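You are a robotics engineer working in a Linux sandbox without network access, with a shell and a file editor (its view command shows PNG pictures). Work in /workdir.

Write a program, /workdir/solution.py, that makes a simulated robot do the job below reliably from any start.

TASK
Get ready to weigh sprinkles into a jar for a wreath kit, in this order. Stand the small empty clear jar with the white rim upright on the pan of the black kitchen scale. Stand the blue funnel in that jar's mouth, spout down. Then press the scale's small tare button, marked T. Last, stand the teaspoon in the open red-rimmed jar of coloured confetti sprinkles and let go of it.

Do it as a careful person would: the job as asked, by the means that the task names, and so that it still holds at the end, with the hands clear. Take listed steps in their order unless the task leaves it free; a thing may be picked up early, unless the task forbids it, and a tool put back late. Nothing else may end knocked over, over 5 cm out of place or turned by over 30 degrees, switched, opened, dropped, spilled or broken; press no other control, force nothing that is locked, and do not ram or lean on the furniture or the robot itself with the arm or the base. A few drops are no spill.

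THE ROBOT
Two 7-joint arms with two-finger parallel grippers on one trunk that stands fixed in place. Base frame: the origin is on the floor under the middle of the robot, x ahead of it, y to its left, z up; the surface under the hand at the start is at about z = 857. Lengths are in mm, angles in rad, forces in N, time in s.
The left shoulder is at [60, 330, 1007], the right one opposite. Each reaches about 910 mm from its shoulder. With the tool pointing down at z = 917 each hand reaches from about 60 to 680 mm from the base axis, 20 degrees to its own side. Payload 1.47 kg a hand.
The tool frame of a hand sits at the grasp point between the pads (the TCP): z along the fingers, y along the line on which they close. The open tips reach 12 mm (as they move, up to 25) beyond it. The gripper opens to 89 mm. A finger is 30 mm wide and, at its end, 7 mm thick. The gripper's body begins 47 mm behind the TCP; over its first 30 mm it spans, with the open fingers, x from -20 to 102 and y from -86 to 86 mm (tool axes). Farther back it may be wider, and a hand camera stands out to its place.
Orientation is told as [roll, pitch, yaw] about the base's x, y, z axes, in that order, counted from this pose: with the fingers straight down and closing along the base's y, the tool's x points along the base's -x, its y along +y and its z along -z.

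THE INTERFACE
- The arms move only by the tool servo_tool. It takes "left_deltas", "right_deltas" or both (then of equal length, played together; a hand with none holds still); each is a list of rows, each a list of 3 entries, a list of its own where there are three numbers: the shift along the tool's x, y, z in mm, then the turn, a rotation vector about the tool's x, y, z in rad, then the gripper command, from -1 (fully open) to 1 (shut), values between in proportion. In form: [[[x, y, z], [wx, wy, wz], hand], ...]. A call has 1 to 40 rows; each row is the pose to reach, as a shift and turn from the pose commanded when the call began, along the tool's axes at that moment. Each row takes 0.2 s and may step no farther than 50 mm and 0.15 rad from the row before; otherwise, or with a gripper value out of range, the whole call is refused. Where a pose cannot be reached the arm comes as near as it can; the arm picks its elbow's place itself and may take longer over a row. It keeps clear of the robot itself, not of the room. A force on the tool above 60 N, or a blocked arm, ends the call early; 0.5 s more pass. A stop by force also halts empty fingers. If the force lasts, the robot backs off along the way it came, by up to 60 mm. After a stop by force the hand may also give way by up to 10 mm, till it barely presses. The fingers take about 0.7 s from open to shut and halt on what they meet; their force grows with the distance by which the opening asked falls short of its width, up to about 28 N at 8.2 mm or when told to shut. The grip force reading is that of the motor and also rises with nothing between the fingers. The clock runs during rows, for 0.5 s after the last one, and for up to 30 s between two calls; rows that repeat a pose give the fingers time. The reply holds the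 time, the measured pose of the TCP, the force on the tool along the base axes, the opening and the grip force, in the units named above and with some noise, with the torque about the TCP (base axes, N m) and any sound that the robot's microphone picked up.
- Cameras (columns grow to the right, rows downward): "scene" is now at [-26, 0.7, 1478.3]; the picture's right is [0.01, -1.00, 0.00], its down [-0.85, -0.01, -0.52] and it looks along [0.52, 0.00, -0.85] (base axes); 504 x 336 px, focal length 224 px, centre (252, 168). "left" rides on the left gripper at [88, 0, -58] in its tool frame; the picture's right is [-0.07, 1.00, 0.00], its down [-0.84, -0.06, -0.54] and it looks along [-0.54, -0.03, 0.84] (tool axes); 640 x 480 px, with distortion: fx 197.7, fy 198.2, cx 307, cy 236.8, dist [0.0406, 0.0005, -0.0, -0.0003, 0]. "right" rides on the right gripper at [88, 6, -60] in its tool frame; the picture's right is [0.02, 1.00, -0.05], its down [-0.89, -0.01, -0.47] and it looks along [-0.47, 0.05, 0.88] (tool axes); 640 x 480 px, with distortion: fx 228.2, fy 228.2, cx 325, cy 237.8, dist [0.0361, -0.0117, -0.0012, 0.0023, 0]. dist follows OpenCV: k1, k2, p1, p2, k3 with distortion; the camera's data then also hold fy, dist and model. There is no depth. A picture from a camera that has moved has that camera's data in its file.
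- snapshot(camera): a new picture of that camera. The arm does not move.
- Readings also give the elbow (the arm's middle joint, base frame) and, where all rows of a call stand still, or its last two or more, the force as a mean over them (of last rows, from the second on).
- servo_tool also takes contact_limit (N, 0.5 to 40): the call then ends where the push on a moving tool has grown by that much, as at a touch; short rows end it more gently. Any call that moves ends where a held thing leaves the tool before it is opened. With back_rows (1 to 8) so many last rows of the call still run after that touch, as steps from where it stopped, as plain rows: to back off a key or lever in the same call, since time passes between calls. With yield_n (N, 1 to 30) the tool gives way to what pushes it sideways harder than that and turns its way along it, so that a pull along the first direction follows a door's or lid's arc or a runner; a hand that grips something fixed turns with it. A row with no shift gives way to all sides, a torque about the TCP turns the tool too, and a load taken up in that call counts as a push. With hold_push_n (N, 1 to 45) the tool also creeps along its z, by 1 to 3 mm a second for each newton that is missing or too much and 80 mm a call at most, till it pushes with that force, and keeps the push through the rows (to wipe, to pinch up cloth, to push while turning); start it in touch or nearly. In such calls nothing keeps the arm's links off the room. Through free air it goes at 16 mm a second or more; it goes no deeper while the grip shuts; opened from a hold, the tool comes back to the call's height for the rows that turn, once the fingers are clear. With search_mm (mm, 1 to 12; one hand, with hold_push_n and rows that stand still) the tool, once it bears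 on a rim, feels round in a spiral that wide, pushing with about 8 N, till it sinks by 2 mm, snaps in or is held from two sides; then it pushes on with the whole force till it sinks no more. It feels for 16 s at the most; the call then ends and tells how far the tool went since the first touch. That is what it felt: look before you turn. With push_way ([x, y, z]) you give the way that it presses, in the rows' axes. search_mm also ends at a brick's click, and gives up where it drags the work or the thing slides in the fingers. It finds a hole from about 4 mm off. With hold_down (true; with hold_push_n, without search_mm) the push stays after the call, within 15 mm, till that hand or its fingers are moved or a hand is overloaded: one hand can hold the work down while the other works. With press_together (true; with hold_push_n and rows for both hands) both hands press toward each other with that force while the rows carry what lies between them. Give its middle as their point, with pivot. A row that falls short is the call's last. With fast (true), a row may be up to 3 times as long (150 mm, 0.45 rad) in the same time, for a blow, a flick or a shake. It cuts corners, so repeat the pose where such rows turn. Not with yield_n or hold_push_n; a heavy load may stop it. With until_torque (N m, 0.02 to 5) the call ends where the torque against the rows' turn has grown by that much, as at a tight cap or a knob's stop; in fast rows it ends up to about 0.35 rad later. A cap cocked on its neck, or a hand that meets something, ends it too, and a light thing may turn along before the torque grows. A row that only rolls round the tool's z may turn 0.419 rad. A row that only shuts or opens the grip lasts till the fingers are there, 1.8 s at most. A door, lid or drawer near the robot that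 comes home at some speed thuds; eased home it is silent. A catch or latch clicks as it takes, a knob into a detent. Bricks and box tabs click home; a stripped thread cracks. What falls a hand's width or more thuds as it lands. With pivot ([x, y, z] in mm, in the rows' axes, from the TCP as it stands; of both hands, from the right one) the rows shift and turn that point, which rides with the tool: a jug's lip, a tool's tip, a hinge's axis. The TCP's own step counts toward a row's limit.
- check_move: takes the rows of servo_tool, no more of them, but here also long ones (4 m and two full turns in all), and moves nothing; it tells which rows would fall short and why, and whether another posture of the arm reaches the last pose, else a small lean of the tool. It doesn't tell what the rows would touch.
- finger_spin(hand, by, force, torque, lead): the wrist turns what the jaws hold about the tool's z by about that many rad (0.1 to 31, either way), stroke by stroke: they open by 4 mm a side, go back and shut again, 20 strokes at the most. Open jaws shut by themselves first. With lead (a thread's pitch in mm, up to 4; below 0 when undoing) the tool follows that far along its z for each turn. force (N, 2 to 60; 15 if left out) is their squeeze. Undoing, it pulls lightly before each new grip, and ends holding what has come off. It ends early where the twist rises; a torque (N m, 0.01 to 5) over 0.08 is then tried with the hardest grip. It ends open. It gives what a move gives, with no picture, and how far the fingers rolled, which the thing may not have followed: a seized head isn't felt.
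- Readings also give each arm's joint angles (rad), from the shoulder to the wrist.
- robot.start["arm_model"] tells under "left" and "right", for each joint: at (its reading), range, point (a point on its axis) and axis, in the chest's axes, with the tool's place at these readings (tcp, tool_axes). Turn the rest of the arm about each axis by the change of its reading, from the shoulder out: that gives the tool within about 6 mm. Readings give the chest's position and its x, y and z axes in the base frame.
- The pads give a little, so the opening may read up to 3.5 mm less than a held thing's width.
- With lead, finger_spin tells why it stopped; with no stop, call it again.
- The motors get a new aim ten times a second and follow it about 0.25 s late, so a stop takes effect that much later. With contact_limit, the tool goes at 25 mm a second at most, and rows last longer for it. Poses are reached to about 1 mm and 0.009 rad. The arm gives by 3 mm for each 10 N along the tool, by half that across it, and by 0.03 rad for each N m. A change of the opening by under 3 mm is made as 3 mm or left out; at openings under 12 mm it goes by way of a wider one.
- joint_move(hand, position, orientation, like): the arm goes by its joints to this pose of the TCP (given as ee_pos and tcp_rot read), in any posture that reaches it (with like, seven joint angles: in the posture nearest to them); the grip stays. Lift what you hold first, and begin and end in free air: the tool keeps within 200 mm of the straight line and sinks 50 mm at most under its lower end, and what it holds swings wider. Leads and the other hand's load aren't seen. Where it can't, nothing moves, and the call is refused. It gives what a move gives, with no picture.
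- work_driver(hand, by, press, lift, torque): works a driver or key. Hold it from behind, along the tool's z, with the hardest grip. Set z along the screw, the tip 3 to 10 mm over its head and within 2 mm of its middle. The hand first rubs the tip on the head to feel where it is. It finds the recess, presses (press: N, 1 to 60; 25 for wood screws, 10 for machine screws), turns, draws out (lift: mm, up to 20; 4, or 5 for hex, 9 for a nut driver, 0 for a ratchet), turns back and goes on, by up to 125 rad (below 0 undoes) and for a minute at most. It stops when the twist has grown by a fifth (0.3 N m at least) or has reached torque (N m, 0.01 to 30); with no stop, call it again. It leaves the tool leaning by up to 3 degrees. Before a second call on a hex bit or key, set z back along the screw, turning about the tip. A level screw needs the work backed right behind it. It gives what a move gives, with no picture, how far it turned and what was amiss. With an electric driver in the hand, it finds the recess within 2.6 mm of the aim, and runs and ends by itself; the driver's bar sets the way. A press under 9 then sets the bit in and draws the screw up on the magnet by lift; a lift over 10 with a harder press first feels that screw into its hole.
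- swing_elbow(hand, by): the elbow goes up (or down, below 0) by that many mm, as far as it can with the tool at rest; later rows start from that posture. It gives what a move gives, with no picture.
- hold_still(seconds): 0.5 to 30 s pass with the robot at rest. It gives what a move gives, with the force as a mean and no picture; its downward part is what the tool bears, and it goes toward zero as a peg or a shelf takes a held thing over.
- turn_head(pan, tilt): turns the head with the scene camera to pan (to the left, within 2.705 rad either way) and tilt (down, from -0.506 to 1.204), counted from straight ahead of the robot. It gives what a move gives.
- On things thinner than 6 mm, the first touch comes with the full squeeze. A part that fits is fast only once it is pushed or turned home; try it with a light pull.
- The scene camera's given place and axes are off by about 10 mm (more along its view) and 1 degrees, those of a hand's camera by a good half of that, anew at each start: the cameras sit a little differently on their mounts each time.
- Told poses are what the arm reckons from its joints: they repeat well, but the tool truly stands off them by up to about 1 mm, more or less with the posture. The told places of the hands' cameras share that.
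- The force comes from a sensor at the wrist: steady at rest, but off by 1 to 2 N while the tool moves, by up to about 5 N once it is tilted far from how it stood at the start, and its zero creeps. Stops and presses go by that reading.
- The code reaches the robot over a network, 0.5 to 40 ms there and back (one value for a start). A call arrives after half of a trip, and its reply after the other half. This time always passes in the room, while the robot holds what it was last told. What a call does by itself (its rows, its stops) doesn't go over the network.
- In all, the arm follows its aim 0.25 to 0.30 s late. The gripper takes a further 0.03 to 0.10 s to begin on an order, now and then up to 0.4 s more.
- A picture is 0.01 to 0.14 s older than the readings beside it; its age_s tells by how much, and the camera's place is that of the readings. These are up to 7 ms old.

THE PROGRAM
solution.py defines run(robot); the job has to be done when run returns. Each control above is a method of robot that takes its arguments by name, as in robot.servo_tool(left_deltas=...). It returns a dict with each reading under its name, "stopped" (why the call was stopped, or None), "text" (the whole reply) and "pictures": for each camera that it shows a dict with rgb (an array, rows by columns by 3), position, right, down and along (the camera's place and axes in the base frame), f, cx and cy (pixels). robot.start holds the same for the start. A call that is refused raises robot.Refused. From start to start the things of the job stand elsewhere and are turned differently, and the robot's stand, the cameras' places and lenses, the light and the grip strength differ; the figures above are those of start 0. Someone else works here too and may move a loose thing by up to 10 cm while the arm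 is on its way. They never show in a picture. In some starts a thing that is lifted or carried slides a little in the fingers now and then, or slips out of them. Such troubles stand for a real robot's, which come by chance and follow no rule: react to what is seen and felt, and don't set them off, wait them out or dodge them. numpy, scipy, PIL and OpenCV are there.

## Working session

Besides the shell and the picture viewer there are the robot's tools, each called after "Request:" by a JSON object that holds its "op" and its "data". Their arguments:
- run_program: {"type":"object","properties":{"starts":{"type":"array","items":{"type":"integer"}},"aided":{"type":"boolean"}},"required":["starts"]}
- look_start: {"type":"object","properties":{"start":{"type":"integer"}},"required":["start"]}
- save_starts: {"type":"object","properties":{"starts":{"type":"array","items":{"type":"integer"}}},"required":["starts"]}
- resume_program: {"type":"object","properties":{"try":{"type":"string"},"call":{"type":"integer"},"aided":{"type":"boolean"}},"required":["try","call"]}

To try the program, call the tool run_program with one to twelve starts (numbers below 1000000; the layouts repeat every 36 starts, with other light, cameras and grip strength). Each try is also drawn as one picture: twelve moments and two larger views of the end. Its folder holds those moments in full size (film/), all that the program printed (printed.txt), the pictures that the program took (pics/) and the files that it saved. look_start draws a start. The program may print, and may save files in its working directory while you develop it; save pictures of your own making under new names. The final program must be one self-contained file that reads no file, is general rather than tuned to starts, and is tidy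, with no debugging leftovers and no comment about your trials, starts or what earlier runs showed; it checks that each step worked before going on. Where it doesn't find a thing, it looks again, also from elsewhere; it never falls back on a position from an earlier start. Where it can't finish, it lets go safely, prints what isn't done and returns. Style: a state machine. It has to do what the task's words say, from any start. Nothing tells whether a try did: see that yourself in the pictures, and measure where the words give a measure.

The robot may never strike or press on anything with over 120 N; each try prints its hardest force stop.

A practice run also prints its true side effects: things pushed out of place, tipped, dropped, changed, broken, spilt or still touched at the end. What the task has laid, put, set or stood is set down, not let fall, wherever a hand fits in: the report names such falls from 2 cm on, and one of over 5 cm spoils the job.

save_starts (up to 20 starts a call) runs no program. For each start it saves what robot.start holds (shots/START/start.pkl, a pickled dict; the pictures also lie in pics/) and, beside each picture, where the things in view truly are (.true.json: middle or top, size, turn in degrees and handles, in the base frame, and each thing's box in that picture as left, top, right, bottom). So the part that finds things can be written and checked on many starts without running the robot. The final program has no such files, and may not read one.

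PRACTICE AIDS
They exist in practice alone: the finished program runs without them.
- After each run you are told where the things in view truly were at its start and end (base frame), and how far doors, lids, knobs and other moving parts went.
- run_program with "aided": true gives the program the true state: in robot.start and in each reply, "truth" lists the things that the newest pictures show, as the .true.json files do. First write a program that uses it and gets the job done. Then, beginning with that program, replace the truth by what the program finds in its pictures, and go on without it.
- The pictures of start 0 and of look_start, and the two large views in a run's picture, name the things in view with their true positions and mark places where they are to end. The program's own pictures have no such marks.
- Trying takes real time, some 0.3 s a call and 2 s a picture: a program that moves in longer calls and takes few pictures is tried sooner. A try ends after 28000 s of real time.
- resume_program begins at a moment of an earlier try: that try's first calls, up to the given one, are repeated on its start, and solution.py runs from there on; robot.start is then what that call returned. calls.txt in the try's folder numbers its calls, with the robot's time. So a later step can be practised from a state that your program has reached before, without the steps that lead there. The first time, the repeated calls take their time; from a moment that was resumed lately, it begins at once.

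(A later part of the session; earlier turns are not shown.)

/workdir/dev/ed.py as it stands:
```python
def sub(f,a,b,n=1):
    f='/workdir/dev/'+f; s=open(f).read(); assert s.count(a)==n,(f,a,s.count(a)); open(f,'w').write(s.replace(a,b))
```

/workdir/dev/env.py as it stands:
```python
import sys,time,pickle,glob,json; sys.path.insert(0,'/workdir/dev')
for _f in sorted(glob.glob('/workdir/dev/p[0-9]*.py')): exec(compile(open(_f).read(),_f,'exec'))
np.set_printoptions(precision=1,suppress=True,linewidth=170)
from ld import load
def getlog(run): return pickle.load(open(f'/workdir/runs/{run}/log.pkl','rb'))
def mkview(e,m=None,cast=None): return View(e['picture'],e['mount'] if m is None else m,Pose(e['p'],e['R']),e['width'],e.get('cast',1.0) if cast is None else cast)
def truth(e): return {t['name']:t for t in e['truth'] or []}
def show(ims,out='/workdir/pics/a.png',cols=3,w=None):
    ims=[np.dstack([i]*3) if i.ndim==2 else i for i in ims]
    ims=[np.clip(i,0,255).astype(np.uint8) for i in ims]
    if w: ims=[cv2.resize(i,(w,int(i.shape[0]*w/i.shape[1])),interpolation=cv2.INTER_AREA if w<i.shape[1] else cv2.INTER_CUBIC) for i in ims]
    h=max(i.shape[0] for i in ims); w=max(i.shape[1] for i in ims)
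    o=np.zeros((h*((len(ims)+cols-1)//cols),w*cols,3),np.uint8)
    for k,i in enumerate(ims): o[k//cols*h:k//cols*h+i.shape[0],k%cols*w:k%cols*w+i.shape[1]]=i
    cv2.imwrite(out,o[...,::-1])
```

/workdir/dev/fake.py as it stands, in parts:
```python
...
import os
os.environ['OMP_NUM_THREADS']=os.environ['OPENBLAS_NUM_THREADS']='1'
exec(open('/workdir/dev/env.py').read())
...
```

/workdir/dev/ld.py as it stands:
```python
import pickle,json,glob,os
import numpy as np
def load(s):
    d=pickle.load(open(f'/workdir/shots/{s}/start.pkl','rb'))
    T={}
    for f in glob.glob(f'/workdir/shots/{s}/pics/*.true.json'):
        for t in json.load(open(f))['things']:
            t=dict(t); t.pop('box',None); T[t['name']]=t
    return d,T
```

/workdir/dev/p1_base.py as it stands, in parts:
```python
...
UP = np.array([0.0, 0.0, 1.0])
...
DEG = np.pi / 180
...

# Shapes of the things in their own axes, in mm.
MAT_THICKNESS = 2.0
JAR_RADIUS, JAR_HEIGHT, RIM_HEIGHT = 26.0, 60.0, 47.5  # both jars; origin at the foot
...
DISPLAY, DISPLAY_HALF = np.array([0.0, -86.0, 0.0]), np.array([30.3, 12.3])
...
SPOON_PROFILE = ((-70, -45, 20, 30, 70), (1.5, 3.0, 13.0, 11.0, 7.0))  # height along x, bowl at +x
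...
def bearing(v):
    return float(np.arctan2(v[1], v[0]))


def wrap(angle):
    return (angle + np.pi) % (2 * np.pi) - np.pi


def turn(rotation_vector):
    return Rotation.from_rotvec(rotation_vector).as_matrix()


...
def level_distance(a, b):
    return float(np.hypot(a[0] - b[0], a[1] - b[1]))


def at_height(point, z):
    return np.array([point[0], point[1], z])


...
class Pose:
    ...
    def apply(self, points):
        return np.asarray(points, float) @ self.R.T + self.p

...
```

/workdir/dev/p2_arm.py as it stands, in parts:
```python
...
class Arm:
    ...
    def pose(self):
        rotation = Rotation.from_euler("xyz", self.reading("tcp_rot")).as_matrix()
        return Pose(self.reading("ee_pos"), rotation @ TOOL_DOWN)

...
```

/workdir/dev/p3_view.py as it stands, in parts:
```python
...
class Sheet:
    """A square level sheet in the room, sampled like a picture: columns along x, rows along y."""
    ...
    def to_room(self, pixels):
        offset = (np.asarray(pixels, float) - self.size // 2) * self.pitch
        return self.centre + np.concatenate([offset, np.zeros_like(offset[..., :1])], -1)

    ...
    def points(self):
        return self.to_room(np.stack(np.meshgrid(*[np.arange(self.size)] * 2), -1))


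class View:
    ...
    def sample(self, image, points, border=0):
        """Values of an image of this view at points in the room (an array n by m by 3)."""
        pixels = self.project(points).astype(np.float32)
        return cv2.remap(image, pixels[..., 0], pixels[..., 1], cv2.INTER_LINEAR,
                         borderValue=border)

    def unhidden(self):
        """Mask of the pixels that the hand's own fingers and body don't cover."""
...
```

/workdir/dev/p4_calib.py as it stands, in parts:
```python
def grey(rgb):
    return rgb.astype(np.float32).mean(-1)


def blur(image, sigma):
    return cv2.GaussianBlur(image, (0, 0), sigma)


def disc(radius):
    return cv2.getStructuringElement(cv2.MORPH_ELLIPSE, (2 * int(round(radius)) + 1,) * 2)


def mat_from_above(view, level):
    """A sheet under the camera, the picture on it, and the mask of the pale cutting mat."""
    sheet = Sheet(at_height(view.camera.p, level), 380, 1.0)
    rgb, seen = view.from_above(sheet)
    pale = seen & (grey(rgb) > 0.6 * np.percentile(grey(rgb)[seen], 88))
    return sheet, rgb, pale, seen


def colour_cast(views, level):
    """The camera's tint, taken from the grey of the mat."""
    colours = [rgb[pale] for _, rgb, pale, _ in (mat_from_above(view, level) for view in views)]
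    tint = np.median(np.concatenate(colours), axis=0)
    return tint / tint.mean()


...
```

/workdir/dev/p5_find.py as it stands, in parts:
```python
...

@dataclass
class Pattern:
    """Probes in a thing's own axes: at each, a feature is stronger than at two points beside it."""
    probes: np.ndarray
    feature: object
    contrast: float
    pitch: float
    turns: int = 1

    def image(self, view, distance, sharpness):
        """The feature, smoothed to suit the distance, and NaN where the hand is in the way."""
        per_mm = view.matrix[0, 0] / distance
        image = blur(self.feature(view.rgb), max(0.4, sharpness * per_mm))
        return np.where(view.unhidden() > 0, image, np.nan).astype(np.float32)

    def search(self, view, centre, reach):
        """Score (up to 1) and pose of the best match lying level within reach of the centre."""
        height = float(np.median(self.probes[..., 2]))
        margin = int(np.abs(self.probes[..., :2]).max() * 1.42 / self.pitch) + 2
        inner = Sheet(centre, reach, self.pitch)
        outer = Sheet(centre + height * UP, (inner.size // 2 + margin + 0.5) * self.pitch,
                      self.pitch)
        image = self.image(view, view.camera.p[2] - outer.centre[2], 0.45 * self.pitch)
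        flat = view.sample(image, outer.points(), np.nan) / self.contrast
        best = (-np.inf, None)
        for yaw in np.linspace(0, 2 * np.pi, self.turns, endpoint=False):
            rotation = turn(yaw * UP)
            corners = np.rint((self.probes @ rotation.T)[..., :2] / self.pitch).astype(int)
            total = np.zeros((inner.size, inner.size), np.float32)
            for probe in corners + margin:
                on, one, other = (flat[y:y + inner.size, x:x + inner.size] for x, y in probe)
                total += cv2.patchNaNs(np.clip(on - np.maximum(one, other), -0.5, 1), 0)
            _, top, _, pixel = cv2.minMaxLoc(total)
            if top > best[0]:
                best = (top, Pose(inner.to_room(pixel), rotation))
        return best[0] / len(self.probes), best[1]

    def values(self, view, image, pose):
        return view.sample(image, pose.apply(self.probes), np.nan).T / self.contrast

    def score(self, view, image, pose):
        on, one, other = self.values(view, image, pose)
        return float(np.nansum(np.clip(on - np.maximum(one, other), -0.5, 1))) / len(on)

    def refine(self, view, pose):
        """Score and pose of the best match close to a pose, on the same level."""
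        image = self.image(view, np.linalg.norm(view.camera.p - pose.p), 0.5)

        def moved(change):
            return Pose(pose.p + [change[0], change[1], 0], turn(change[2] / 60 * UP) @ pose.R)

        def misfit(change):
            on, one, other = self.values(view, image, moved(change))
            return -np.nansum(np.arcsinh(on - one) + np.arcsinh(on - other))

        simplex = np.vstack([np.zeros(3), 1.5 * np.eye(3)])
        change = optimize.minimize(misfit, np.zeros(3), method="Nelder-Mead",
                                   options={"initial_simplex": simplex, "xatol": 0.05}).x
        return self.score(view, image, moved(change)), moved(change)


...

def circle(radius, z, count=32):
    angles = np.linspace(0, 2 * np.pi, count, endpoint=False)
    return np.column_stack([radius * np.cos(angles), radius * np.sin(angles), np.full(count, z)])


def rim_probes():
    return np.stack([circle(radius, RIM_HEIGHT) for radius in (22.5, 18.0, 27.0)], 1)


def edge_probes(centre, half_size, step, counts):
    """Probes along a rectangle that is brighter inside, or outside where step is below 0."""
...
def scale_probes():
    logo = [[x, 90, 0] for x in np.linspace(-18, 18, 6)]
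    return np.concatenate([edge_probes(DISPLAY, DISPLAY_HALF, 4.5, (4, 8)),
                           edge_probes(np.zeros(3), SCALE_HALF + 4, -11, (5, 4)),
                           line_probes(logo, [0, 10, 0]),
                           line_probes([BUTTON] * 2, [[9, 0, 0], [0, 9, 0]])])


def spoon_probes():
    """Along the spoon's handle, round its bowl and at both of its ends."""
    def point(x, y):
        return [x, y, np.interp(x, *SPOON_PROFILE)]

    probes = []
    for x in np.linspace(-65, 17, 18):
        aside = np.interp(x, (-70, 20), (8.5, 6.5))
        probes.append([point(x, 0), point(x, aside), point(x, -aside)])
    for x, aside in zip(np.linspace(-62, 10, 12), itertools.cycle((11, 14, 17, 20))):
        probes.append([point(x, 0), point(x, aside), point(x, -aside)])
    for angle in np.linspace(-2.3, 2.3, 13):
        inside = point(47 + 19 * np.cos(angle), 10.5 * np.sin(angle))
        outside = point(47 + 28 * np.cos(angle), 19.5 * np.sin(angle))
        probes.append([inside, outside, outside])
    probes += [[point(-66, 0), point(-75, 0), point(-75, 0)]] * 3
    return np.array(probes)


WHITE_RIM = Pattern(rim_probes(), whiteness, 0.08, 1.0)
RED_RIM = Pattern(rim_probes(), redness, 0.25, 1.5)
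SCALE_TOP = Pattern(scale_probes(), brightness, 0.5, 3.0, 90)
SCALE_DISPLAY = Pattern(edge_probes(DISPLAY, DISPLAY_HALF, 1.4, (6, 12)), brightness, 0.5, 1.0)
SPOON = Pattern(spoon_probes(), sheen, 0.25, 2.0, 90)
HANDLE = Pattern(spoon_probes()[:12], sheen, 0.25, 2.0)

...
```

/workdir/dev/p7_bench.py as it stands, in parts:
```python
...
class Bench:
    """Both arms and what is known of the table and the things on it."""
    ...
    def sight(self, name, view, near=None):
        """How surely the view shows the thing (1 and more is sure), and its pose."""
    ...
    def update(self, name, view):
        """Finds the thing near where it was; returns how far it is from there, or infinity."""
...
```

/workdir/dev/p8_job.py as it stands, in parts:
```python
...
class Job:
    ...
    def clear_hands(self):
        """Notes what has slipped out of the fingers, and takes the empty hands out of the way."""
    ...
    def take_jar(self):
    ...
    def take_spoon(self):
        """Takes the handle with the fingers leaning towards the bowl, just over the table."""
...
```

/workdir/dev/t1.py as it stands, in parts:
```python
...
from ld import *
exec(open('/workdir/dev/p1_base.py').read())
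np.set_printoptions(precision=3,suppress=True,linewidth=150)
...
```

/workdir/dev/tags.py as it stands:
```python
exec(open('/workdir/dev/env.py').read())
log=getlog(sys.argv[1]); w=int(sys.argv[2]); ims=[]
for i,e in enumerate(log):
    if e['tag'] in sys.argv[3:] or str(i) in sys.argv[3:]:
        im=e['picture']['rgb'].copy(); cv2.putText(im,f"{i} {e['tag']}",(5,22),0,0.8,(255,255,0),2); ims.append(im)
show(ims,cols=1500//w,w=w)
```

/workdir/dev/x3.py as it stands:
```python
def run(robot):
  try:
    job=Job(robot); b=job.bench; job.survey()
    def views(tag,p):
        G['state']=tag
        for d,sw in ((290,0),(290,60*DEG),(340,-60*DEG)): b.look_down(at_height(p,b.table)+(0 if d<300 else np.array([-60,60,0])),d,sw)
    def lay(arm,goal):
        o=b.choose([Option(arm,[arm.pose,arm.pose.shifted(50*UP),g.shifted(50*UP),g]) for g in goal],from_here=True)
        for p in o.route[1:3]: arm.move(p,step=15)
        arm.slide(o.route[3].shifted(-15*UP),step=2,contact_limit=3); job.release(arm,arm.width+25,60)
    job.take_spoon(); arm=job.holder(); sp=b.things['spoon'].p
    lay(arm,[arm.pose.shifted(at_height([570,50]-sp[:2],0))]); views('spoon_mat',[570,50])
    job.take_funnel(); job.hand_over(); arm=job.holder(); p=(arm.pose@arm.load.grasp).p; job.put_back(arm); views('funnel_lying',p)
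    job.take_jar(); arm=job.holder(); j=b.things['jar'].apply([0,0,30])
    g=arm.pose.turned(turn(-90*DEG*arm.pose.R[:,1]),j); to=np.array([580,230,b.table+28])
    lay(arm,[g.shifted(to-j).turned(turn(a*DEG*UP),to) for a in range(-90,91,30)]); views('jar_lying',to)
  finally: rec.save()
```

Request:
{"op": "run_program", "data": {"starts": [12], "aided": true}}

```text
start 12: the program crashed; ended at 91 s after 60 calls; force stops 0; side effects: none; picture: runs/011_start12/film.png
truly, at the start (base frame, mm): empty kit jar middle [702.0, 221.0, 898.0], turned 87.0 degrees; kitchen scale pan top [603.0, -205.0, 886.0], turned 154.0 degrees; funnel middle [363.0, -345.0, 928.0], turned 91.0 degrees; kitchen scale tare button middle [599.0, -88.0, 887.0], slid to -0.0 (shut 0.0, open 2.0); teaspoon middle [350.0, 13.0, 873.0], turned -53.0 degrees; confetti sprinkles jar middle [356.0, 314.0, 896.0], turned -28.0 degrees; kitchen scale middle [611.0, -189.0, 877.0], turned 154.0 degrees; blue tub lid middle [699.0, 773.0, 924.0], turned -86.0 degrees
truly, at the end (base frame, mm): empty kit jar middle [702.0, 221.0, 898.0], turned 87.0 degrees; funnel middle [363.0, -345.0, 928.0], turned 91.0 degrees; teaspoon middle [335.0, -53.0, 873.0], turned -52.0 degrees; confetti sprinkles jar middle [356.0, 314.0, 896.0], turned -28.0 degrees; kitchen scale middle [611.0, -189.0, 877.0], turned 154.0 degrees
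truly, parts that move: kitchen scale tare button slides from 0 (shut) to 2 (open) mm: -0 at the start, -0 to -0 on the way, -0 at the end; wire clip jaw turns from 0 (shut) to 30 (open) degrees: -0 at the start, -0 to -0 on the way, -0 at the end; wire clip jaw turns from 0 (shut) to 30 (open) degrees: -0 at the start, -0 to -0 on the way, -0 at the end; left mouse button slides from 0 (shut) to 1 (open) mm: -0 at the start, -0 to -0 on the way, -0 at the end; wire clip jaw turns from 0 (shut) to 30 (open) degrees: -0 at the start, -0 to -0 on the way, -0 at the end; right mouse button slides from 0 (shut) to 1 (open) mm: -0 at the start, -0 to -0 on the way, -0 at the end
Traceback (most recent call last):
  File "/workdir/dev/x3.py", line 11, in run
    job.take_spoon(); arm=job.holder(); sp=b.things['spoon'].p
    ~~~~~~~~~~~~~~^^
  File "/workdir/dev/wrap.py", line 69, in f
    try: r=old(self)
           ~~~^^^^^^
  File "/workdir/dev/p8_job.py", line 404, in take_spoon
    return self.seize(arm, "spoon", (3, 14), State.PLACE_SPOON)
           ~~~~~~~~~~^^^^^^^^^^^^^^^^^^^^^^^^^^^^^^^^^^^^^^^^^^
  File "/workdir/dev/p8_job.py", line 95, in seize
    raise Setback(f"the fingers shut to {arm.width:.0f} mm, which is not the {name}")
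<run_path>.Setback: the fingers shut to 0 mm, which is not the spoon
```

```bash
cd /workdir/dev; python - <<'EOF'
from ed import sub
sub('x3.py',"    job.take_spoon(); arm","""    def again(f):
        for k in range(3):
            try: return f()
            except Setback: job.clear_hands()
    again(job.take_spoon); arm""")
sub('x3.py',"job.take_jar();","again(job.take_jar);")
EOF
cat ../runs/011_start12/log.txt | cut -c1-200
```

```text
SURVEY t0.0 call0
   table 865.7 scale[ 610.8 -189.1  876.7] jar[702.2 221.1 897.7] funnel[ 353.5 -357.6  928.5] sprinkles[356.3 313.4 895.7] spoon[347.4  14.5 872.9]
TAKE_SPOON t59.0 call50
   plan r az-51 lean38 cam-51 pen0.2 q[ 1.2  0.2  0.   1.8 -0.6  1.5  2.3]
   look#12 r [326.1  41.8 975. ] w40.0 Fz-0.3 
     update moved 1.9 score 1.19 spoon@[347.3  13.5 872.9] err[-2.7  0.5 -0.1] tilt0
   stop call58 t87.0 [324.8, 41.6, 894.4] stopped in row 18 (right hand): the force on the tool changed by as much as
  SETBACK the fingers shut to 0 mm, which is not the spoon
```

Request:
{"op": "run_program", "data": {"starts": [12], "aided": true}}

```text
start 12: the program ran to its end; ended at 299 s after 171 calls; force stops 0; side effects: kit jar tipped; picture: runs/012_start12/film.png
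truly, at the start (base frame, mm): empty kit jar middle [702.0, 221.0, 898.0], turned 87.0 degrees; kitchen scale pan top [603.0, -205.0, 886.0], turned 154.0 degrees; funnel middle [363.0, -345.0, 928.0], turned 91.0 degrees; kitchen scale tare button middle [599.0, -88.0, 887.0], slid to -0.0 (shut 0.0, open 2.0); teaspoon middle [350.0, 13.0, 873.0], turned -53.0 degrees; confetti sprinkles jar middle [356.0, 314.0, 896.0], turned -28.0 degrees; kitchen scale middle [611.0, -189.0, 877.0], turned 154.0 degrees; blue tub lid middle [699.0, 773.0, 924.0], turned -86.0 degrees
truly, at the end (base frame, mm): empty kit jar middle [584.0, 228.0, 893.0], turned 46.0 degrees; kitchen scale pan top [603.0, -205.0, 886.0], turned 154.0 degrees; funnel middle [384.0, -346.0, 905.0], turned -78.0 degrees; teaspoon middle [571.0, 48.0, 875.0], turned -46.0 degrees; confetti sprinkles jar middle [356.0, 314.0, 896.0], turned -28.0 degrees; wire clip jaw middle [766.0, 422.0, 878.0], turned to -0.0 degrees (shut 0.0, open 30.0); wire clip middle [774.0, 423.0, 879.0], turned -107.0 degrees; left mouse button middle [726.0, 500.0, 892.0], slid to -0.0 (shut 0.0, open 1.0); wire clip middle [767.0, 444.0, 873.0], turned 68.0 degrees; wire clip jaw middle [776.0, 445.0, 873.0], turned to -0.0 degrees (shut 0.0, open 30.0); scroll wheel middle [720.0, 514.0, 889.0], turned to 0.0 degrees (shut 0.0, open 360.0); red hat mesh square middle [636.0, -445.0, 893.0], its own corners [[506.0, -396.0, 929.0], [504.0, -477.0, 944.0], [766.0, -489.0, 946.0], [768.0, -402.0, 930.0]], 54% lying open; right mouse button middle [725.0, 528.0, 892.0], slid to -0.0 (shut 0.0, open 1.0); wire clip middle [791.0, 462.0, 873.0], turned 71.0 degrees; wire clip jaw middle [800.0, 463.0, 873.0], turned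 to -0.0 degrees (shut 0.0, open 30.0); computer mouse middle [754.0, 515.0, 886.0], turned -88.0 degrees
truly, parts that move: kitchen scale tare button slides from 0 (shut) to 2 (open) mm: -0 at the start, -0 to -0 on the way, -0 at the end; wire clip jaw turns from 0 (shut) to 30 (open) degrees: -0 at the start, -0 to -0 on the way, -0 at the end; wire clip jaw turns from 0 (shut) to 30 (open) degrees: -0 at the start, -0 to -0 on the way, -0 at the end; left mouse button slides from 0 (shut) to 1 (open) mm: -0 at the start, -0 to -0 on the way, -0 at the end; wire clip jaw turns from 0 (shut) to 30 (open) degrees: -0 at the start, -0 to -0 on the way, -0 at the end; right mouse button slides from 0 (shut) to 1 (open) mm: -0 at the start, -0 to -0 on the way, -0 at the end; pliers handle turns from 0 (shut) to 17 (open) degrees: -0 at the start, -0 to -0 on the way, -0 at the end; wire clip jaw turns from 0 (shut) to 30 (open) degrees: -0 at the start, -0 to -0 on the way, -0 at the end
```

```bash
cd /workdir/dev; python tags.py 012_start12 500 spoon_mat funnel_lying jar_lying; cut -c1-200 ../runs/012_start12/log.txt | grep -v plan
```

```text
SURVEY t0.0 call0
   table 865.4 scale[ 610.7 -189.1  876.4] jar[702.1 221.2 897.4] funnel[ 353.3 -357.9  928.3] sprinkles[355.9 313.3 895.4] spoon[347.8  13.6 872.6]
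TAKE_SPOON t60.6 call50
   look#12 r [325.7  40.9 974.8] w40.0 Fz-0.2 
     update moved 1.5 score 1.19 spoon@[347.2  13.4 872.6] err[-2.8  0.4 -0.4] tilt0
   stop call58 t88.8 [324.6, 41.3, 894.4] stopped in row 16 (right hand): the force on the tool changed by as much as
  SETBACK the fingers shut to 0 mm, which is not the spoon
TAKE_SPOON t101.8 call64
   look#13 r [325.   40.9 974.2] w39.6 Fz-0.1 
     update moved 95.9 score 1.25 spoon@[316.1 -76.2 872.6] err[ 0.1 -1.2 -0.4] tilt0
   look#14 r [292.4 -49.7 973.3] w39.6 Fz-0.1 
     update moved 3.9 score 1.21 spoon@[313.6 -74.8 872.6] err[-2.4  0.2 -0.4] tilt0
   stop call74 t120.7 [289.9, -48.8, 894.5] stopped in row 18 (right hand): the force on the tool changed by as much as
   stop call79 t140.6 [546.0, 76.1, 897.3] stopped in row 27 (right hand): the force on the tool changed by as much as
   look#15 r [ 545.9   32.2 1064.6] w88.7 Fz-0.3 
   look#16 r [ 573.6   19.6 1064.4] w88.7 Fz-0.4 
   look#17 l [ 512.7   70.  1113.2] w88.7 Fz-0.3 
TAKE_FUNNEL t167.1 call98
   look#18 r [ 353.  -302.5 1031.1] w88.7 Fz-0.3 
     update moved 0.4 score 1.28 funnel@[ 363.  -345.1  928.6] err[-0.  -0.1  0.6] tilt0
HAND_OVER t182.9 call105
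   look#19 r [ 368.6 -386.4  966.6] w17.6 Fz-1.0 funnel@[ 385.  -348.1  983. ] err[-0.  -0.1 -1. ] tilt98 inhand[-37.6  -2.4  25. ]
   look#20 l [ 379.3 -234.  1068.1] w44.8 Fz0.0 
     fit 0.90 tilt99.4 tip[ 361.6 -405.1  964. ] funnel@[ 383.7 -349.3  983.9] err[-1.3 -1.3 -0.1] tilt98
   stop call124 t221.1 [375.1, -293.6, 967.5] stopped in row 23 (left hand): the force on the tool changed by as much as 
   look#21 l [ 389.3 -263.  1064.5] w88.7 Fz-0.5 
   look#22 r [ 412.4 -268.  1065.9] w88.7 Fz-0.5 
   look#23 r [ 373.9 -254.8 1112.2] w88.7 Fz-0.5 
TAKE_JAR t246.9 call142
   look#24 l [620.4 235.5 949.3] w79.6 Fz-2.0 
     update moved 1.2 score 1.80 jar@[703.1 220.5 897.4] err[ 1.1 -0.5 -0.6] tilt0
   stop call153 t274.7 [583.1, 227.9, 895.2] stopped in row 27 (left hand): the force on the tool changed by as much as 
   look#25 l [ 550.7  236.1 1064.8] w88.7 Fz-1.0 
   look#26 l [ 594.8  247.  1065.9] w88.7 Fz-0.4 
   look#27 l [ 537.   253.3 1112.7] w88.7 Fz-0.5 
```

View /workdir/pics/a.png

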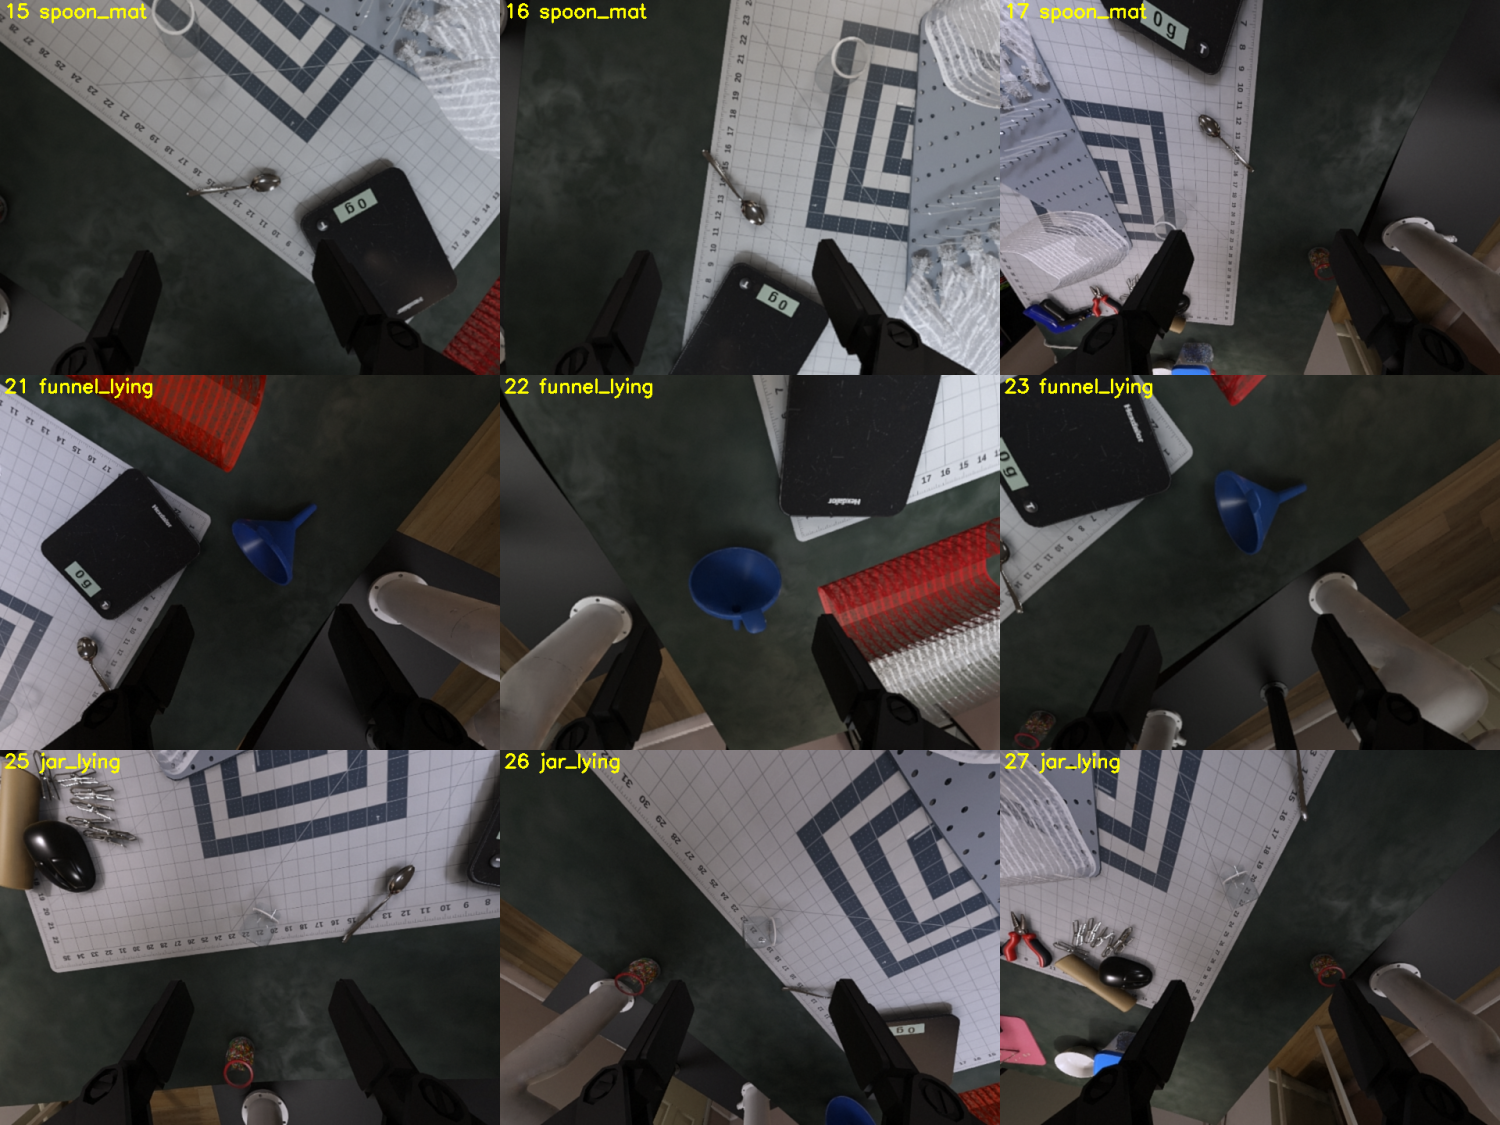

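```bash
cd /workdir/dev; cat > t10.py <<'EOF'
exec(open('/workdir/dev/env.py').read())
log=getlog('012_start12'); ims=[]
for i in (25,26,27):
    e=log[i]; v=mkview(e); t=truth(e)['empty kit jar']; print(t)
    c=np.array(t['centre']); s=Sheet(c,62,0.25); ims.append((v.sample(v.rgb,s.points()).astype(float)-50)*2)
for i in (15,16,17):
    e=log[i]; v=mkview(e); t=truth(e)['teaspoon']
    c=np.array(t['centre']); s=Sheet(c,87,0.35); ims.append(v.sample(v.rgb,s.points())*1.4)
show(ims)
EOF
python t10.py
```

```text
{'name': 'empty kit jar', 'centre': [584.0, 228.0, 893.0], 'size': [52.0, 52.0, 60.0], 'yaw': 46.0, 'tilt': 100, 'foot_top_z': [859.0, 927.0]}
{'name': 'empty kit jar', 'centre': [584.0, 228.0, 893.0], 'size': [52.0, 52.0, 60.0], 'yaw': 46.0, 'tilt': 100, 'foot_top_z': [859.0, 927.0]}
{'name': 'empty kit jar', 'centre': [584.0, 228.0, 893.0], 'size': [52.0, 52.0, 60.0], 'yaw': 46.0, 'tilt': 100, 'foot_top_z': [859.0, 927.0]}
```

View /workdir/pics/a.png

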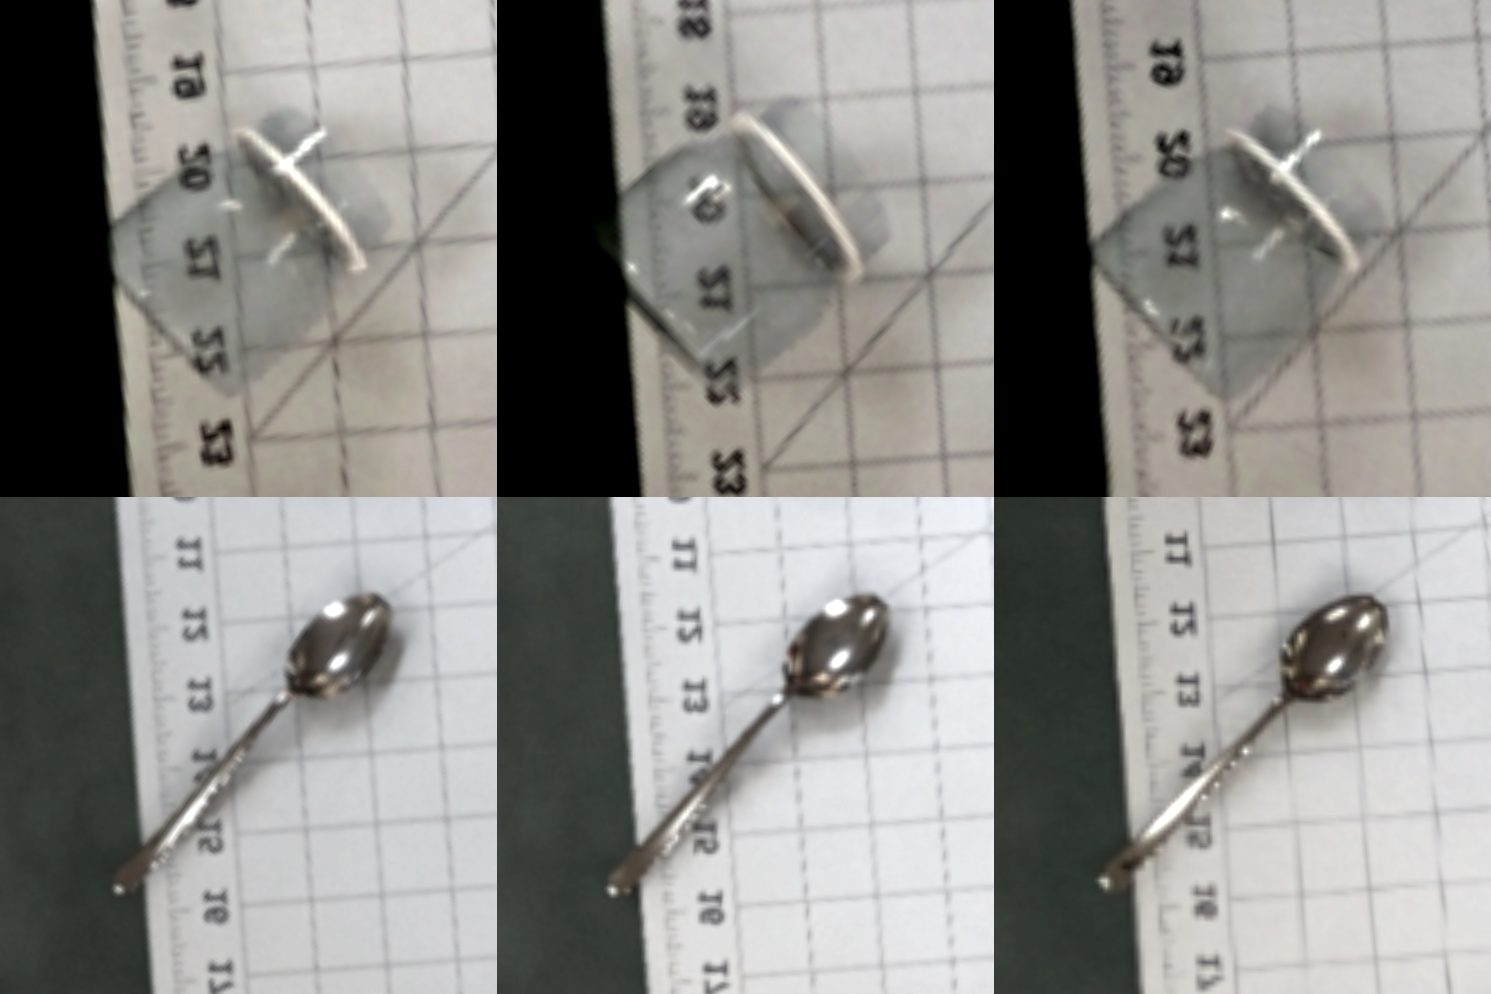

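```bash
cd /workdir; for r in 008_start4 009_start7 009_start9; do echo == $r; grep -v "plan\|update moved 0\|fit " runs/$r/log.txt | grep -B3 -A3 "left the\|leaves" | cut -c1-210 | head -50; done; grep -h "left the" runs/009_start7/printed.txt | head -2
```

```text
== 008_start4
   look#15 r [ 335.8 -219.9 1020.1] w88.7 Fz-0.2 
     update moved 1.3 score 1.30 funnel@[ 343.1 -263.3  917.3] err[ 1.1 -0.3  0.3] tilt0
HAND_OVER t125.7 call76
   stop call77 t128.0 [345.8, -272.8, 1025.3] stopped in row 7 (right hand): the held thing left the tool; the commanded 
  SETBACK the right hand fell short of its goal (stopped in row 7 (right hand): the held thing left the tool; the commanded pose is now the measured one)
RECOVER t128.0 call77
REVIEW t136.4 call81
   look#16 r [ 537.5  -54.7 1163. ] w88.7 Fz0.0 
== 009_start7
TAKE_JAR t63.5 call51
   look#12 l [556.7 334.  965.2] w80.0 Fz0.0 
PLACE_JAR t90.6 call58
   stop call60 t94.1 [609.2, 214.3, 925.8] stopped in row 7 (left hand): the held thing left the tool; the commanded p
  SETBACK the left hand fell short of its goal (stopped in row 7 (left hand): the held thing left the tool; the commanded pose is now the measured one)
RECOVER t94.1 call60
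PLACE_JAR t94.1 call60
   look#13 l [ 620.  -119.   926.3] w40.5 Fz0.5 jar@[ 620.  -118.5  922.5] err[ 1.  -0.5 41.5] tilt1 inhand[-24.9   0.1  37.9]
== 009_start9
TAKE_JAR t63.1 call51
   look#12 l [447.5 110.6 982.9] w80.0 Fz0.0 
PLACE_JAR t90.2 call58
   stop call60 t94.3 [514.6, -97.4, 942.5] stopped in row 10 (left hand): the held thing left the tool; the commanded 
  SETBACK the left hand fell short of its goal (stopped in row 10 (left hand): the held thing left the tool; the commanded pose is now the measured one)
RECOVER t94.3 call60
REVIEW t101.6 call64
   look#13 r [ 508.2 -202.6 1174.7] w88.8 Fz0.0 
--
     update moved 3.0 score 1.24 spoon@[322.6 -21.7 873.6] err[-1.4 -1.7  0.6] tilt0
   stop call171 t278.7 [324.3, 14.3, 895.4] stopped in row 16 (left hand): the force on the tool changed by as much as 
PLACE_SPOON t282.5 call173
   stop call174 t284.1 [324.2, 14.5, 966.9] stopped in row 7 (left hand): the held thing left the tool; the commanded p
  SETBACK the left hand fell short of its goal (stopped in row 7 (left hand): the held thing left the tool; the commanded pose is now the measured one)
RECOVER t284.1 call174
REVIEW t291.5 call178
   look#34 r [ 580.4 -183.5 1171.8] w88.8 Fz0.1 
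--
     update moved 4.3 score 1.25 spoon@[321.   -2.9 873.6] err[-0.  -2.9 -0.4] tilt13
   stop call208 t340.5 [318.0, 32.7, 895.0] stopped in row 18 (right hand): the force on the tool changed by as much as
PLACE_SPOON t344.3 call210
   stop call212 t347.7 [317.0, 32.8, 1063.7] stopped in row 4 (right hand): the held thing left the tool; the commanded 
  SETBACK the right hand fell short of its goal (stopped in row 4 (right hand): the held thing left the tool; the commanded pose is now the measured one)
RECOVER t347.7 call212
REVIEW t355.7 call215
   look#40 r [ 508.8 -202.1 1175. ] w88.8 Fz0.4 
PLACE_JAR: the left hand fell short of its goal (stopped in row 7 (left hand): the held thing left the tool; the commanded pose is now the measured one)
```

```bash
cd /workdir/dev; ls ../runs | tr '\n' ' '; cat > t11.py <<'EOF'
exec(open('/workdir/dev/env.py').read())
import os
for run in sorted(os.listdir('/workdir/runs')):
    if run[:3] not in('008','009'): continue
    log=getlog(run); last={e['side']:e for e in log}; table=log[-1]['table']; out=[]
    for i,e in enumerate(log[:12]):
        v=mkview(e,last[e['side']]['mount'],last[e['side']]['cast'])
        sh,rgb,pale,seen=mat_from_above(v,table+2); P=sh.points(); g=grey(rgb)
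        tb=seen&(P[...,0]>240)&(P[...,0]<420)&(abs(P[...,1])<450); mt=seen&(P[...,0]>540)&(P[...,0]<600)&(P[...,1]>80)&(P[...,1]<350)
        if i in(0,3,4,5,6,9,10,11): out.append('%s|%s'%('/'.join('%d'%x for x in np.percentile(g[tb],[50,97])) if tb.sum()>100 else '-','/'.join('%d'%x for x in np.percentile(g[mt],[15,50])) if mt.sum()>100 else '-'))
    print(run,*out)
EOF
python t11.py
```

```text
002_start0 003_start0 003_start1 003_start2 003_start3 003_start4 003_start5 004_start0 005_start0 006_start0 007_start0 008_start1 008_start2 008_start3 008_start4 008_start5 008_start6 009_start10 009_start11 009_start12 009_start7 009_start8 009_start9 010_start12 011_start12 012_start12 008_start1 36/93|136/143 33/63|148/157 30/52|144/153 46/66|- 45/86|167/184 32/62|121/141 33/57|139/146 36/57|143/156
008_start2 42/61|136/144 30/55|101/114 28/63|120/130 40/54|- 42/77|120/142 40/71|109/130 34/67|118/131 43/63|133/154
008_start3 53/64|149/156 39/65|128/137 37/58|134/144 47/57|- 47/85|141/159 34/56|109/125 37/55|121/128 34/49|118/136
008_start4 47/73|143/157 32/47|140/153 39/67|159/168 39/62|- 39/69|92/182 34/58|124/153 32/59|80/152 37/59|154/163
008_start5 49/65|125/139 46/65|128/146 42/60|144/151 58/84|- 43/90|121/131 34/65|108/126 39/53|119/134 36/55|118/127
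008_start6 50/73|164/172 38/63|148/154 40/70|164/173 50/66|- 24/45|108/118 23/46|92/108 25/44|109/115 24/39|103/111
009_start10 33/48|112/117 27/47|108/114 27/44|111/115 33/51|- 39/57|121/133 28/56|104/120 29/42|106/112 32/51|111/124
009_start11 43/51|104/111 40/61|118/134 39/54|131/139 48/68|- 55/87|148/164 42/70|115/142 39/52|112/130 47/66|144/153
009_start12 40/50|139/149 30/55|117/138 30/63|142/156 38/56|- 44/80|134/157 32/69|103/132 27/64|117/132 39/68|66/143
009_start7 54/89|157/162 47/74|143/156 41/65|161/168 52/74|- 43/78|128/146 40/71|115/140 43/66|116/130 49/73|143/160
009_start8 61/74|133/139 52/86|128/139 48/82|- 58/75|- 51/97|148/165 53/94|135/154 45/75|131/138 51/75|138/155
009_start9 42/60|143/149 43/70|158/167 37/57|155/165 49/75|- 45/81|154/163 42/76|150/161 40/54|149/155 36/56|144/155
```

```bash
cd /workdir/dev; cat > ds.py <<'EOF'
# dataset of calibrated views with truth
exec(open('/workdir/dev/env.py').read())
import os
def dataset(pre=('008','009','010','012')):
    for run in sorted(os.listdir('/workdir/runs')):
        if run[:3] not in pre: continue
        log=getlog(run); last={e['side']:e for e in log}; table=log[-1]['table']; T={}; cast={}
        for s in last: cast[s]=colour_cast([mkview(e,last[s]['mount'],1.0) for e in log[:12] if e['side']==s][:4],table+2)
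        for e in log[:12]: T.update(truth(e))
        for i,e in enumerate(log):
            T.update(truth(e))
            yield run,i,e,mkview(e,last[e['side']]['mount'],cast[e['side']]),table,dict(T)
EOF
python - <<'EOF'
from ed import sub
sub('p4_calib.py','''    """The camera's tint, taken from the grey of the mat."""
    colours = [rgb[pale] for _, rgb, pale, _ in (mat_from_above(view, level) for view in views)]
    tint = np.median(np.concatenate(colours), axis=0)
    return tint / tint.mean()
''','''    """The camera's tint and gain, taken from the grey of the mat."""
    colours = [rgb[pale] for _, rgb, pale, _ in (mat_from_above(view, level) for view in views)]
    return np.median(np.concatenate(colours), axis=0) / MAT_GREY
''')
sub('p1_base.py','''
# Shapes of the things''','''MAT_GREY = 140.0  # pictures are balanced so that the cutting mat has this grey

# Shapes of the things''')
s=open('p5_find.py').read()
a=s.index('@dataclass\nclass Pattern'); b=s.index('def circle(')
s=s[:a]+'''class Pattern:
    """Probes in a thing's own axes: at each, a feature is stronger than at two points beside it.

    The probes come in parts, and a match is as good as its weakest part.
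    """

    def __init__(self, parts, feature, contrast, pitch, turns=1):
        self.parts, self.feature, self.contrast = parts, feature, contrast
        self.pitch, self.turns = pitch, turns
        self.probes = np.concatenate(parts)

    def image(self, view, distance, sharpness):
        """The feature, smoothed to suit the distance, and NaN where the hand is in the way."""
        per_mm = view.matrix[0, 0] / distance
        image = blur(self.feature(view.rgb, per_mm) / self.contrast, max(0.4, sharpness * per_mm))
        return np.where(view.unhidden() > 0, image, np.nan).astype(np.float32)

    @staticmethod
    def evidence(on, one, other):
        return cv2.patchNaNs(np.clip(on - np.maximum(one, other), -0.5, 1), 0)

    def search(self, view, centre, reach):
        """Score (up to 1) and pose of the best match lying level within reach of the centre."""
        height = float(np.median(self.probes[..., 2]))
        margin = int(np.abs(self.probes[..., :2]).max() * 1.42 / self.pitch) + 2
        inner = Sheet(centre, reach, self.pitch)
        outer = Sheet(centre + height * UP, (inner.size // 2 + margin + 0.5) * self.pitch,
                      self.pitch)
        image = self.image(view, view.camera.p[2] - outer.centre[2], 0.45 * self.pitch)
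        flat = view.sample(image, outer.points(), np.nan)

        def scores(part):
            corners = np.rint(part[..., :2] / self.pitch).astype(int) + margin
            return sum(self.evidence(*(flat[y:y + inner.size, x:x + inner.size] for x, y in probe))
                       for probe in corners) / len(part)

        best = (-np.inf, None)
        for yaw in np.linspace(0, 2 * np.pi, self.turns, endpoint=False):
            rotation = turn(yaw * UP)
            weakest = np.min([scores(part @ rotation.T) for part in self.parts], axis=0)
            _, top, _, pixel = cv2.minMaxLoc(weakest)
            if top > best[0]:
                best = (top, Pose(inner.to_room(pixel), rotation))
        return best

    def score(self, view, image, pose):
        return min(float(self.evidence(*view.sample(image, pose.apply(part), np.nan).T).mean())
                   for part in self.parts)

    def refine(self, view, pose):
        """Score and pose of the best match close to a pose, on the same level."""
        image = self.image(view, np.linalg.norm(view.camera.p - pose.p), 0.5)

        def moved(change):
            return Pose(pose.p + [change[0], change[1], 0], turn(change[2] / 60 * UP) @ pose.R)

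        def misfit(change):
            on, one, other = view.sample(image, moved(change).apply(self.probes), np.nan).T
            return -np.nansum(np.arcsinh(on - one) + np.arcsinh(on - other))

        simplex = np.vstack([np.zeros(3), 1.5 * np.eye(3)])
        change = optimize.minimize(misfit, np.zeros(3), method="Nelder-Mead",
                                   options={"initial_simplex": simplex, "xatol": 0.05}).x
        return self.score(view, image, moved(change)), moved(change)


def brightness(rgb, _per_mm=None):
    return np.log(grey(rgb) + 8)


def redness(rgb, _per_mm=None):
    colour = rgb.astype(np.float32) + 8
    return np.log(colour[..., 0] / np.maximum(colour[..., 1], colour[..., 2]))


def whiteness(rgb, _per_mm=None):
    return brightness(rgb[..., 1:]) - 2 * np.maximum(redness(rgb), 0.2)


def sheen(rgb, per_mm):
    """Steel is lighter or warmer than the green table. The mat counts as dark, gaudy as unknown."""
    red, green, blue = np.moveaxis(rgb.astype(np.float32) + 8, -1, 0)
    gaudy = blur(((redness(rgb) > 0.35) | (blue > 1.5 * red)).astype(np.float32), 4) > 0.35
    pale = (grey(rgb) > PALE * MAT_GREY).astype(np.uint8)
    broad = cv2.morphologyEx(cv2.medianBlur(pale, 3), cv2.MORPH_OPEN, disc(6 * per_mm))
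    mat = pale & cv2.dilate(broad, disc(GROW * per_mm))
    steel = np.where(mat, LOW, 0.6 * brightness(rgb) + 2.5 * np.log(red / green))
    return np.where(gaudy, np.nan, steel)
PALE,GROW,LOW=0.7,6,2.1

'''+s[b:]
s=s.replace('''    """Along the spoon's handle, round its bowl and at both of its ends."""
    def point(x, y):
        return [x, y, np.interp(x, *SPOON_PROFILE)]

    probes = []
    for x in np.linspace(-65, 17, 18):
        aside = np.interp(x, (-70, 20), (8.5, 6.5))
        probes.append([point(x, 0), point(x, aside), point(x, -aside)])
    for x, aside in zip(np.linspace(-62, 10, 12), itertools.cycle((11, 14, 17, 20))):
        probes.append([point(x, 0), point(x, aside), point(x, -aside)])
    for angle in np.linspace(-2.3, 2.3, 13):
        inside = point(47 + 19 * np.cos(angle), 10.5 * np.sin(angle))
        outside = point(47 + 28 * np.cos(angle), 19.5 * np.sin(angle))
        probes.append([inside, outside, outside])
    probes += [[point(-66, 0), point(-75, 0), point(-75, 0)]] * 3
    return np.array(probes)
''','''    """Two parts: along the spoon's handle and at its end, and round its bowl."""
    def point(x, y):
        return [x, y, np.interp(x, *SPOON_PROFILE)]

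    stations = [(x, np.interp(x, (-70, 20), (8.5, 6.5))) for x in np.linspace(-65, 17, 18)]
    stations += zip(np.linspace(-62, 10, 12), itertools.cycle((11, 14, 17, 20)))
    handle = [[point(x, 0), point(x, aside), point(x, -aside)] for x, aside in stations]
    handle += [[point(-66, 0), point(-75, 0), point(-75, 0)]] * 3
    bowl = [[point(47 + (19 + out) * np.cos(angle), (10.5 + out) * np.sin(angle))
             for out in (0, 9, 14)] for angle in np.linspace(-2.5, 2.5, 16)]
    return [np.array(handle), np.array(bowl)]
''')
s=s.replace('Pattern(rim_probes(),','Pattern([rim_probes()],').replace('Pattern(scale_probes(),','Pattern([scale_probes()],').replace('Pattern(edge_probes(DISPLAY, DISPLAY_HALF, 1.4, (6, 12)),','Pattern([edge_probes(DISPLAY, DISPLAY_HALF, 1.4, (6, 12))],').replace('Pattern(spoon_probes()[:12],','Pattern([SPOON.probes[:12]],')
open('p5_find.py','w').write(s)
EOF
cat > t12.py <<'EOF'
import os
os.environ['OMP_NUM_THREADS']=os.environ['OPENBLAS_NUM_THREADS']='1'
exec(open('/workdir/dev/ds.py').read())
import multiprocessing; cv2.setNumThreads(1)
for a in sys.argv[1:]: exec(a)
D=[d for d in dataset(globals().get('PRE',('008','009','010','012'))) if d[2]['tag'] in('survey','take_spoon','spoon_mat','jar_lying') and not(d[0][:3] in('010','012') and d[1]<12)]
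def one(k):
    run,i,e,v,table,T=D[k]; b=Bench.__new__(Bench); b.table=table; b.things={}
    s,p=b.sight('spoon',v); t=T['teaspoon']; tp=Pose(at_height(t['centre'],table),turn(t['yaw']*DEG*UP))
    ok=level_distance(p.p,tp.p)<10 and abs(wrap(bearing(p.R[:,0])-t['yaw']*DEG))<0.2
    vis=v.sample(v.unhidden(),tp.apply([[[x,0,5] for x in range(-70,71,10)]])).min()>0 and abs(tp.p-v.camera.p)[:2].max()<290
    x,y=np.meshgrid(np.arange(-100,100,.8),np.arange(-40,40,.8)); ims=[]
    for q in (p,tp):
        im=v.sample(v.rgb,q.apply(np.dstack([x,y,0*x+5]))); im=(255*(im/255.)**.6).astype(np.uint8); cv2.putText(im,f"{run[1:3]}/{run[9:]}#{i} {'+' if ok else '-'}{s:.2f}",(2,14),0,.5,(255,255,0)); ims.append(im)
    return s,ok,vis,ims,e['tag'],level_distance(p.p,tp.p)
with multiprocessing.Pool(2) as pool: R=pool.map(one,range(len(D)))
pos=sorted([r for r in R if r[1] and r[2]],key=lambda r:r[0]); neg=sorted([r for r in R if not r[1]],key=lambda r:-r[0]); miss=[r for r in R if r[2] and not r[1]]
print('pos',len(pos),*['%.2f'%r[0] for r in pos[:25]]); print('neg',len(neg),*['%.2f'%r[0] for r in neg[:12]]); print('miss',len(miss)); print('mat',*['%s%.2f'%('-+'[int(r[1])],r[0]) for r in R if r[4] in('spoon_mat','jar_lying')])
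print('close',*['%.2f/%.1f'%(r[0],r[5]) for r in pos if r[4]=='take_spoon'])
show([r[3][0] for r in pos[:18]+neg[:18]]+[r[3][1] for r in miss[:18]],cols=6)
EOF
time python t12.py
```

```text
pos 64 0.78 0.86 0.89 0.89 0.91 0.94 0.98 0.99 1.00 1.03 1.07 1.08 1.09 1.11 1.12 1.13 1.16 1.17 1.18 1.18 1.18 1.18 1.19 1.20 1.20
neg 192 1.09 1.07 1.03 1.03 0.93 0.93 0.91 0.91 0.91 0.91 0.90 0.90
miss 3
mat +0.89 +0.89 +1.09 +0.98 +0.91 +1.03 +0.78 -0.86 -0.67
close 1.08/1.3 1.12/2.1 1.16/3.0 1.18/1.0 1.18/3.5 1.18/3.6 1.19/3.3 1.20/3.7 1.21/2.5 1.23/1.6 1.24/1.8 1.24/1.5 1.25/4.0 1.25/1.2 1.25/0.7 1.25/1.7 1.25/1.4
real	1m11.889s
user	2m10.837s
sys	0m1.447s
```

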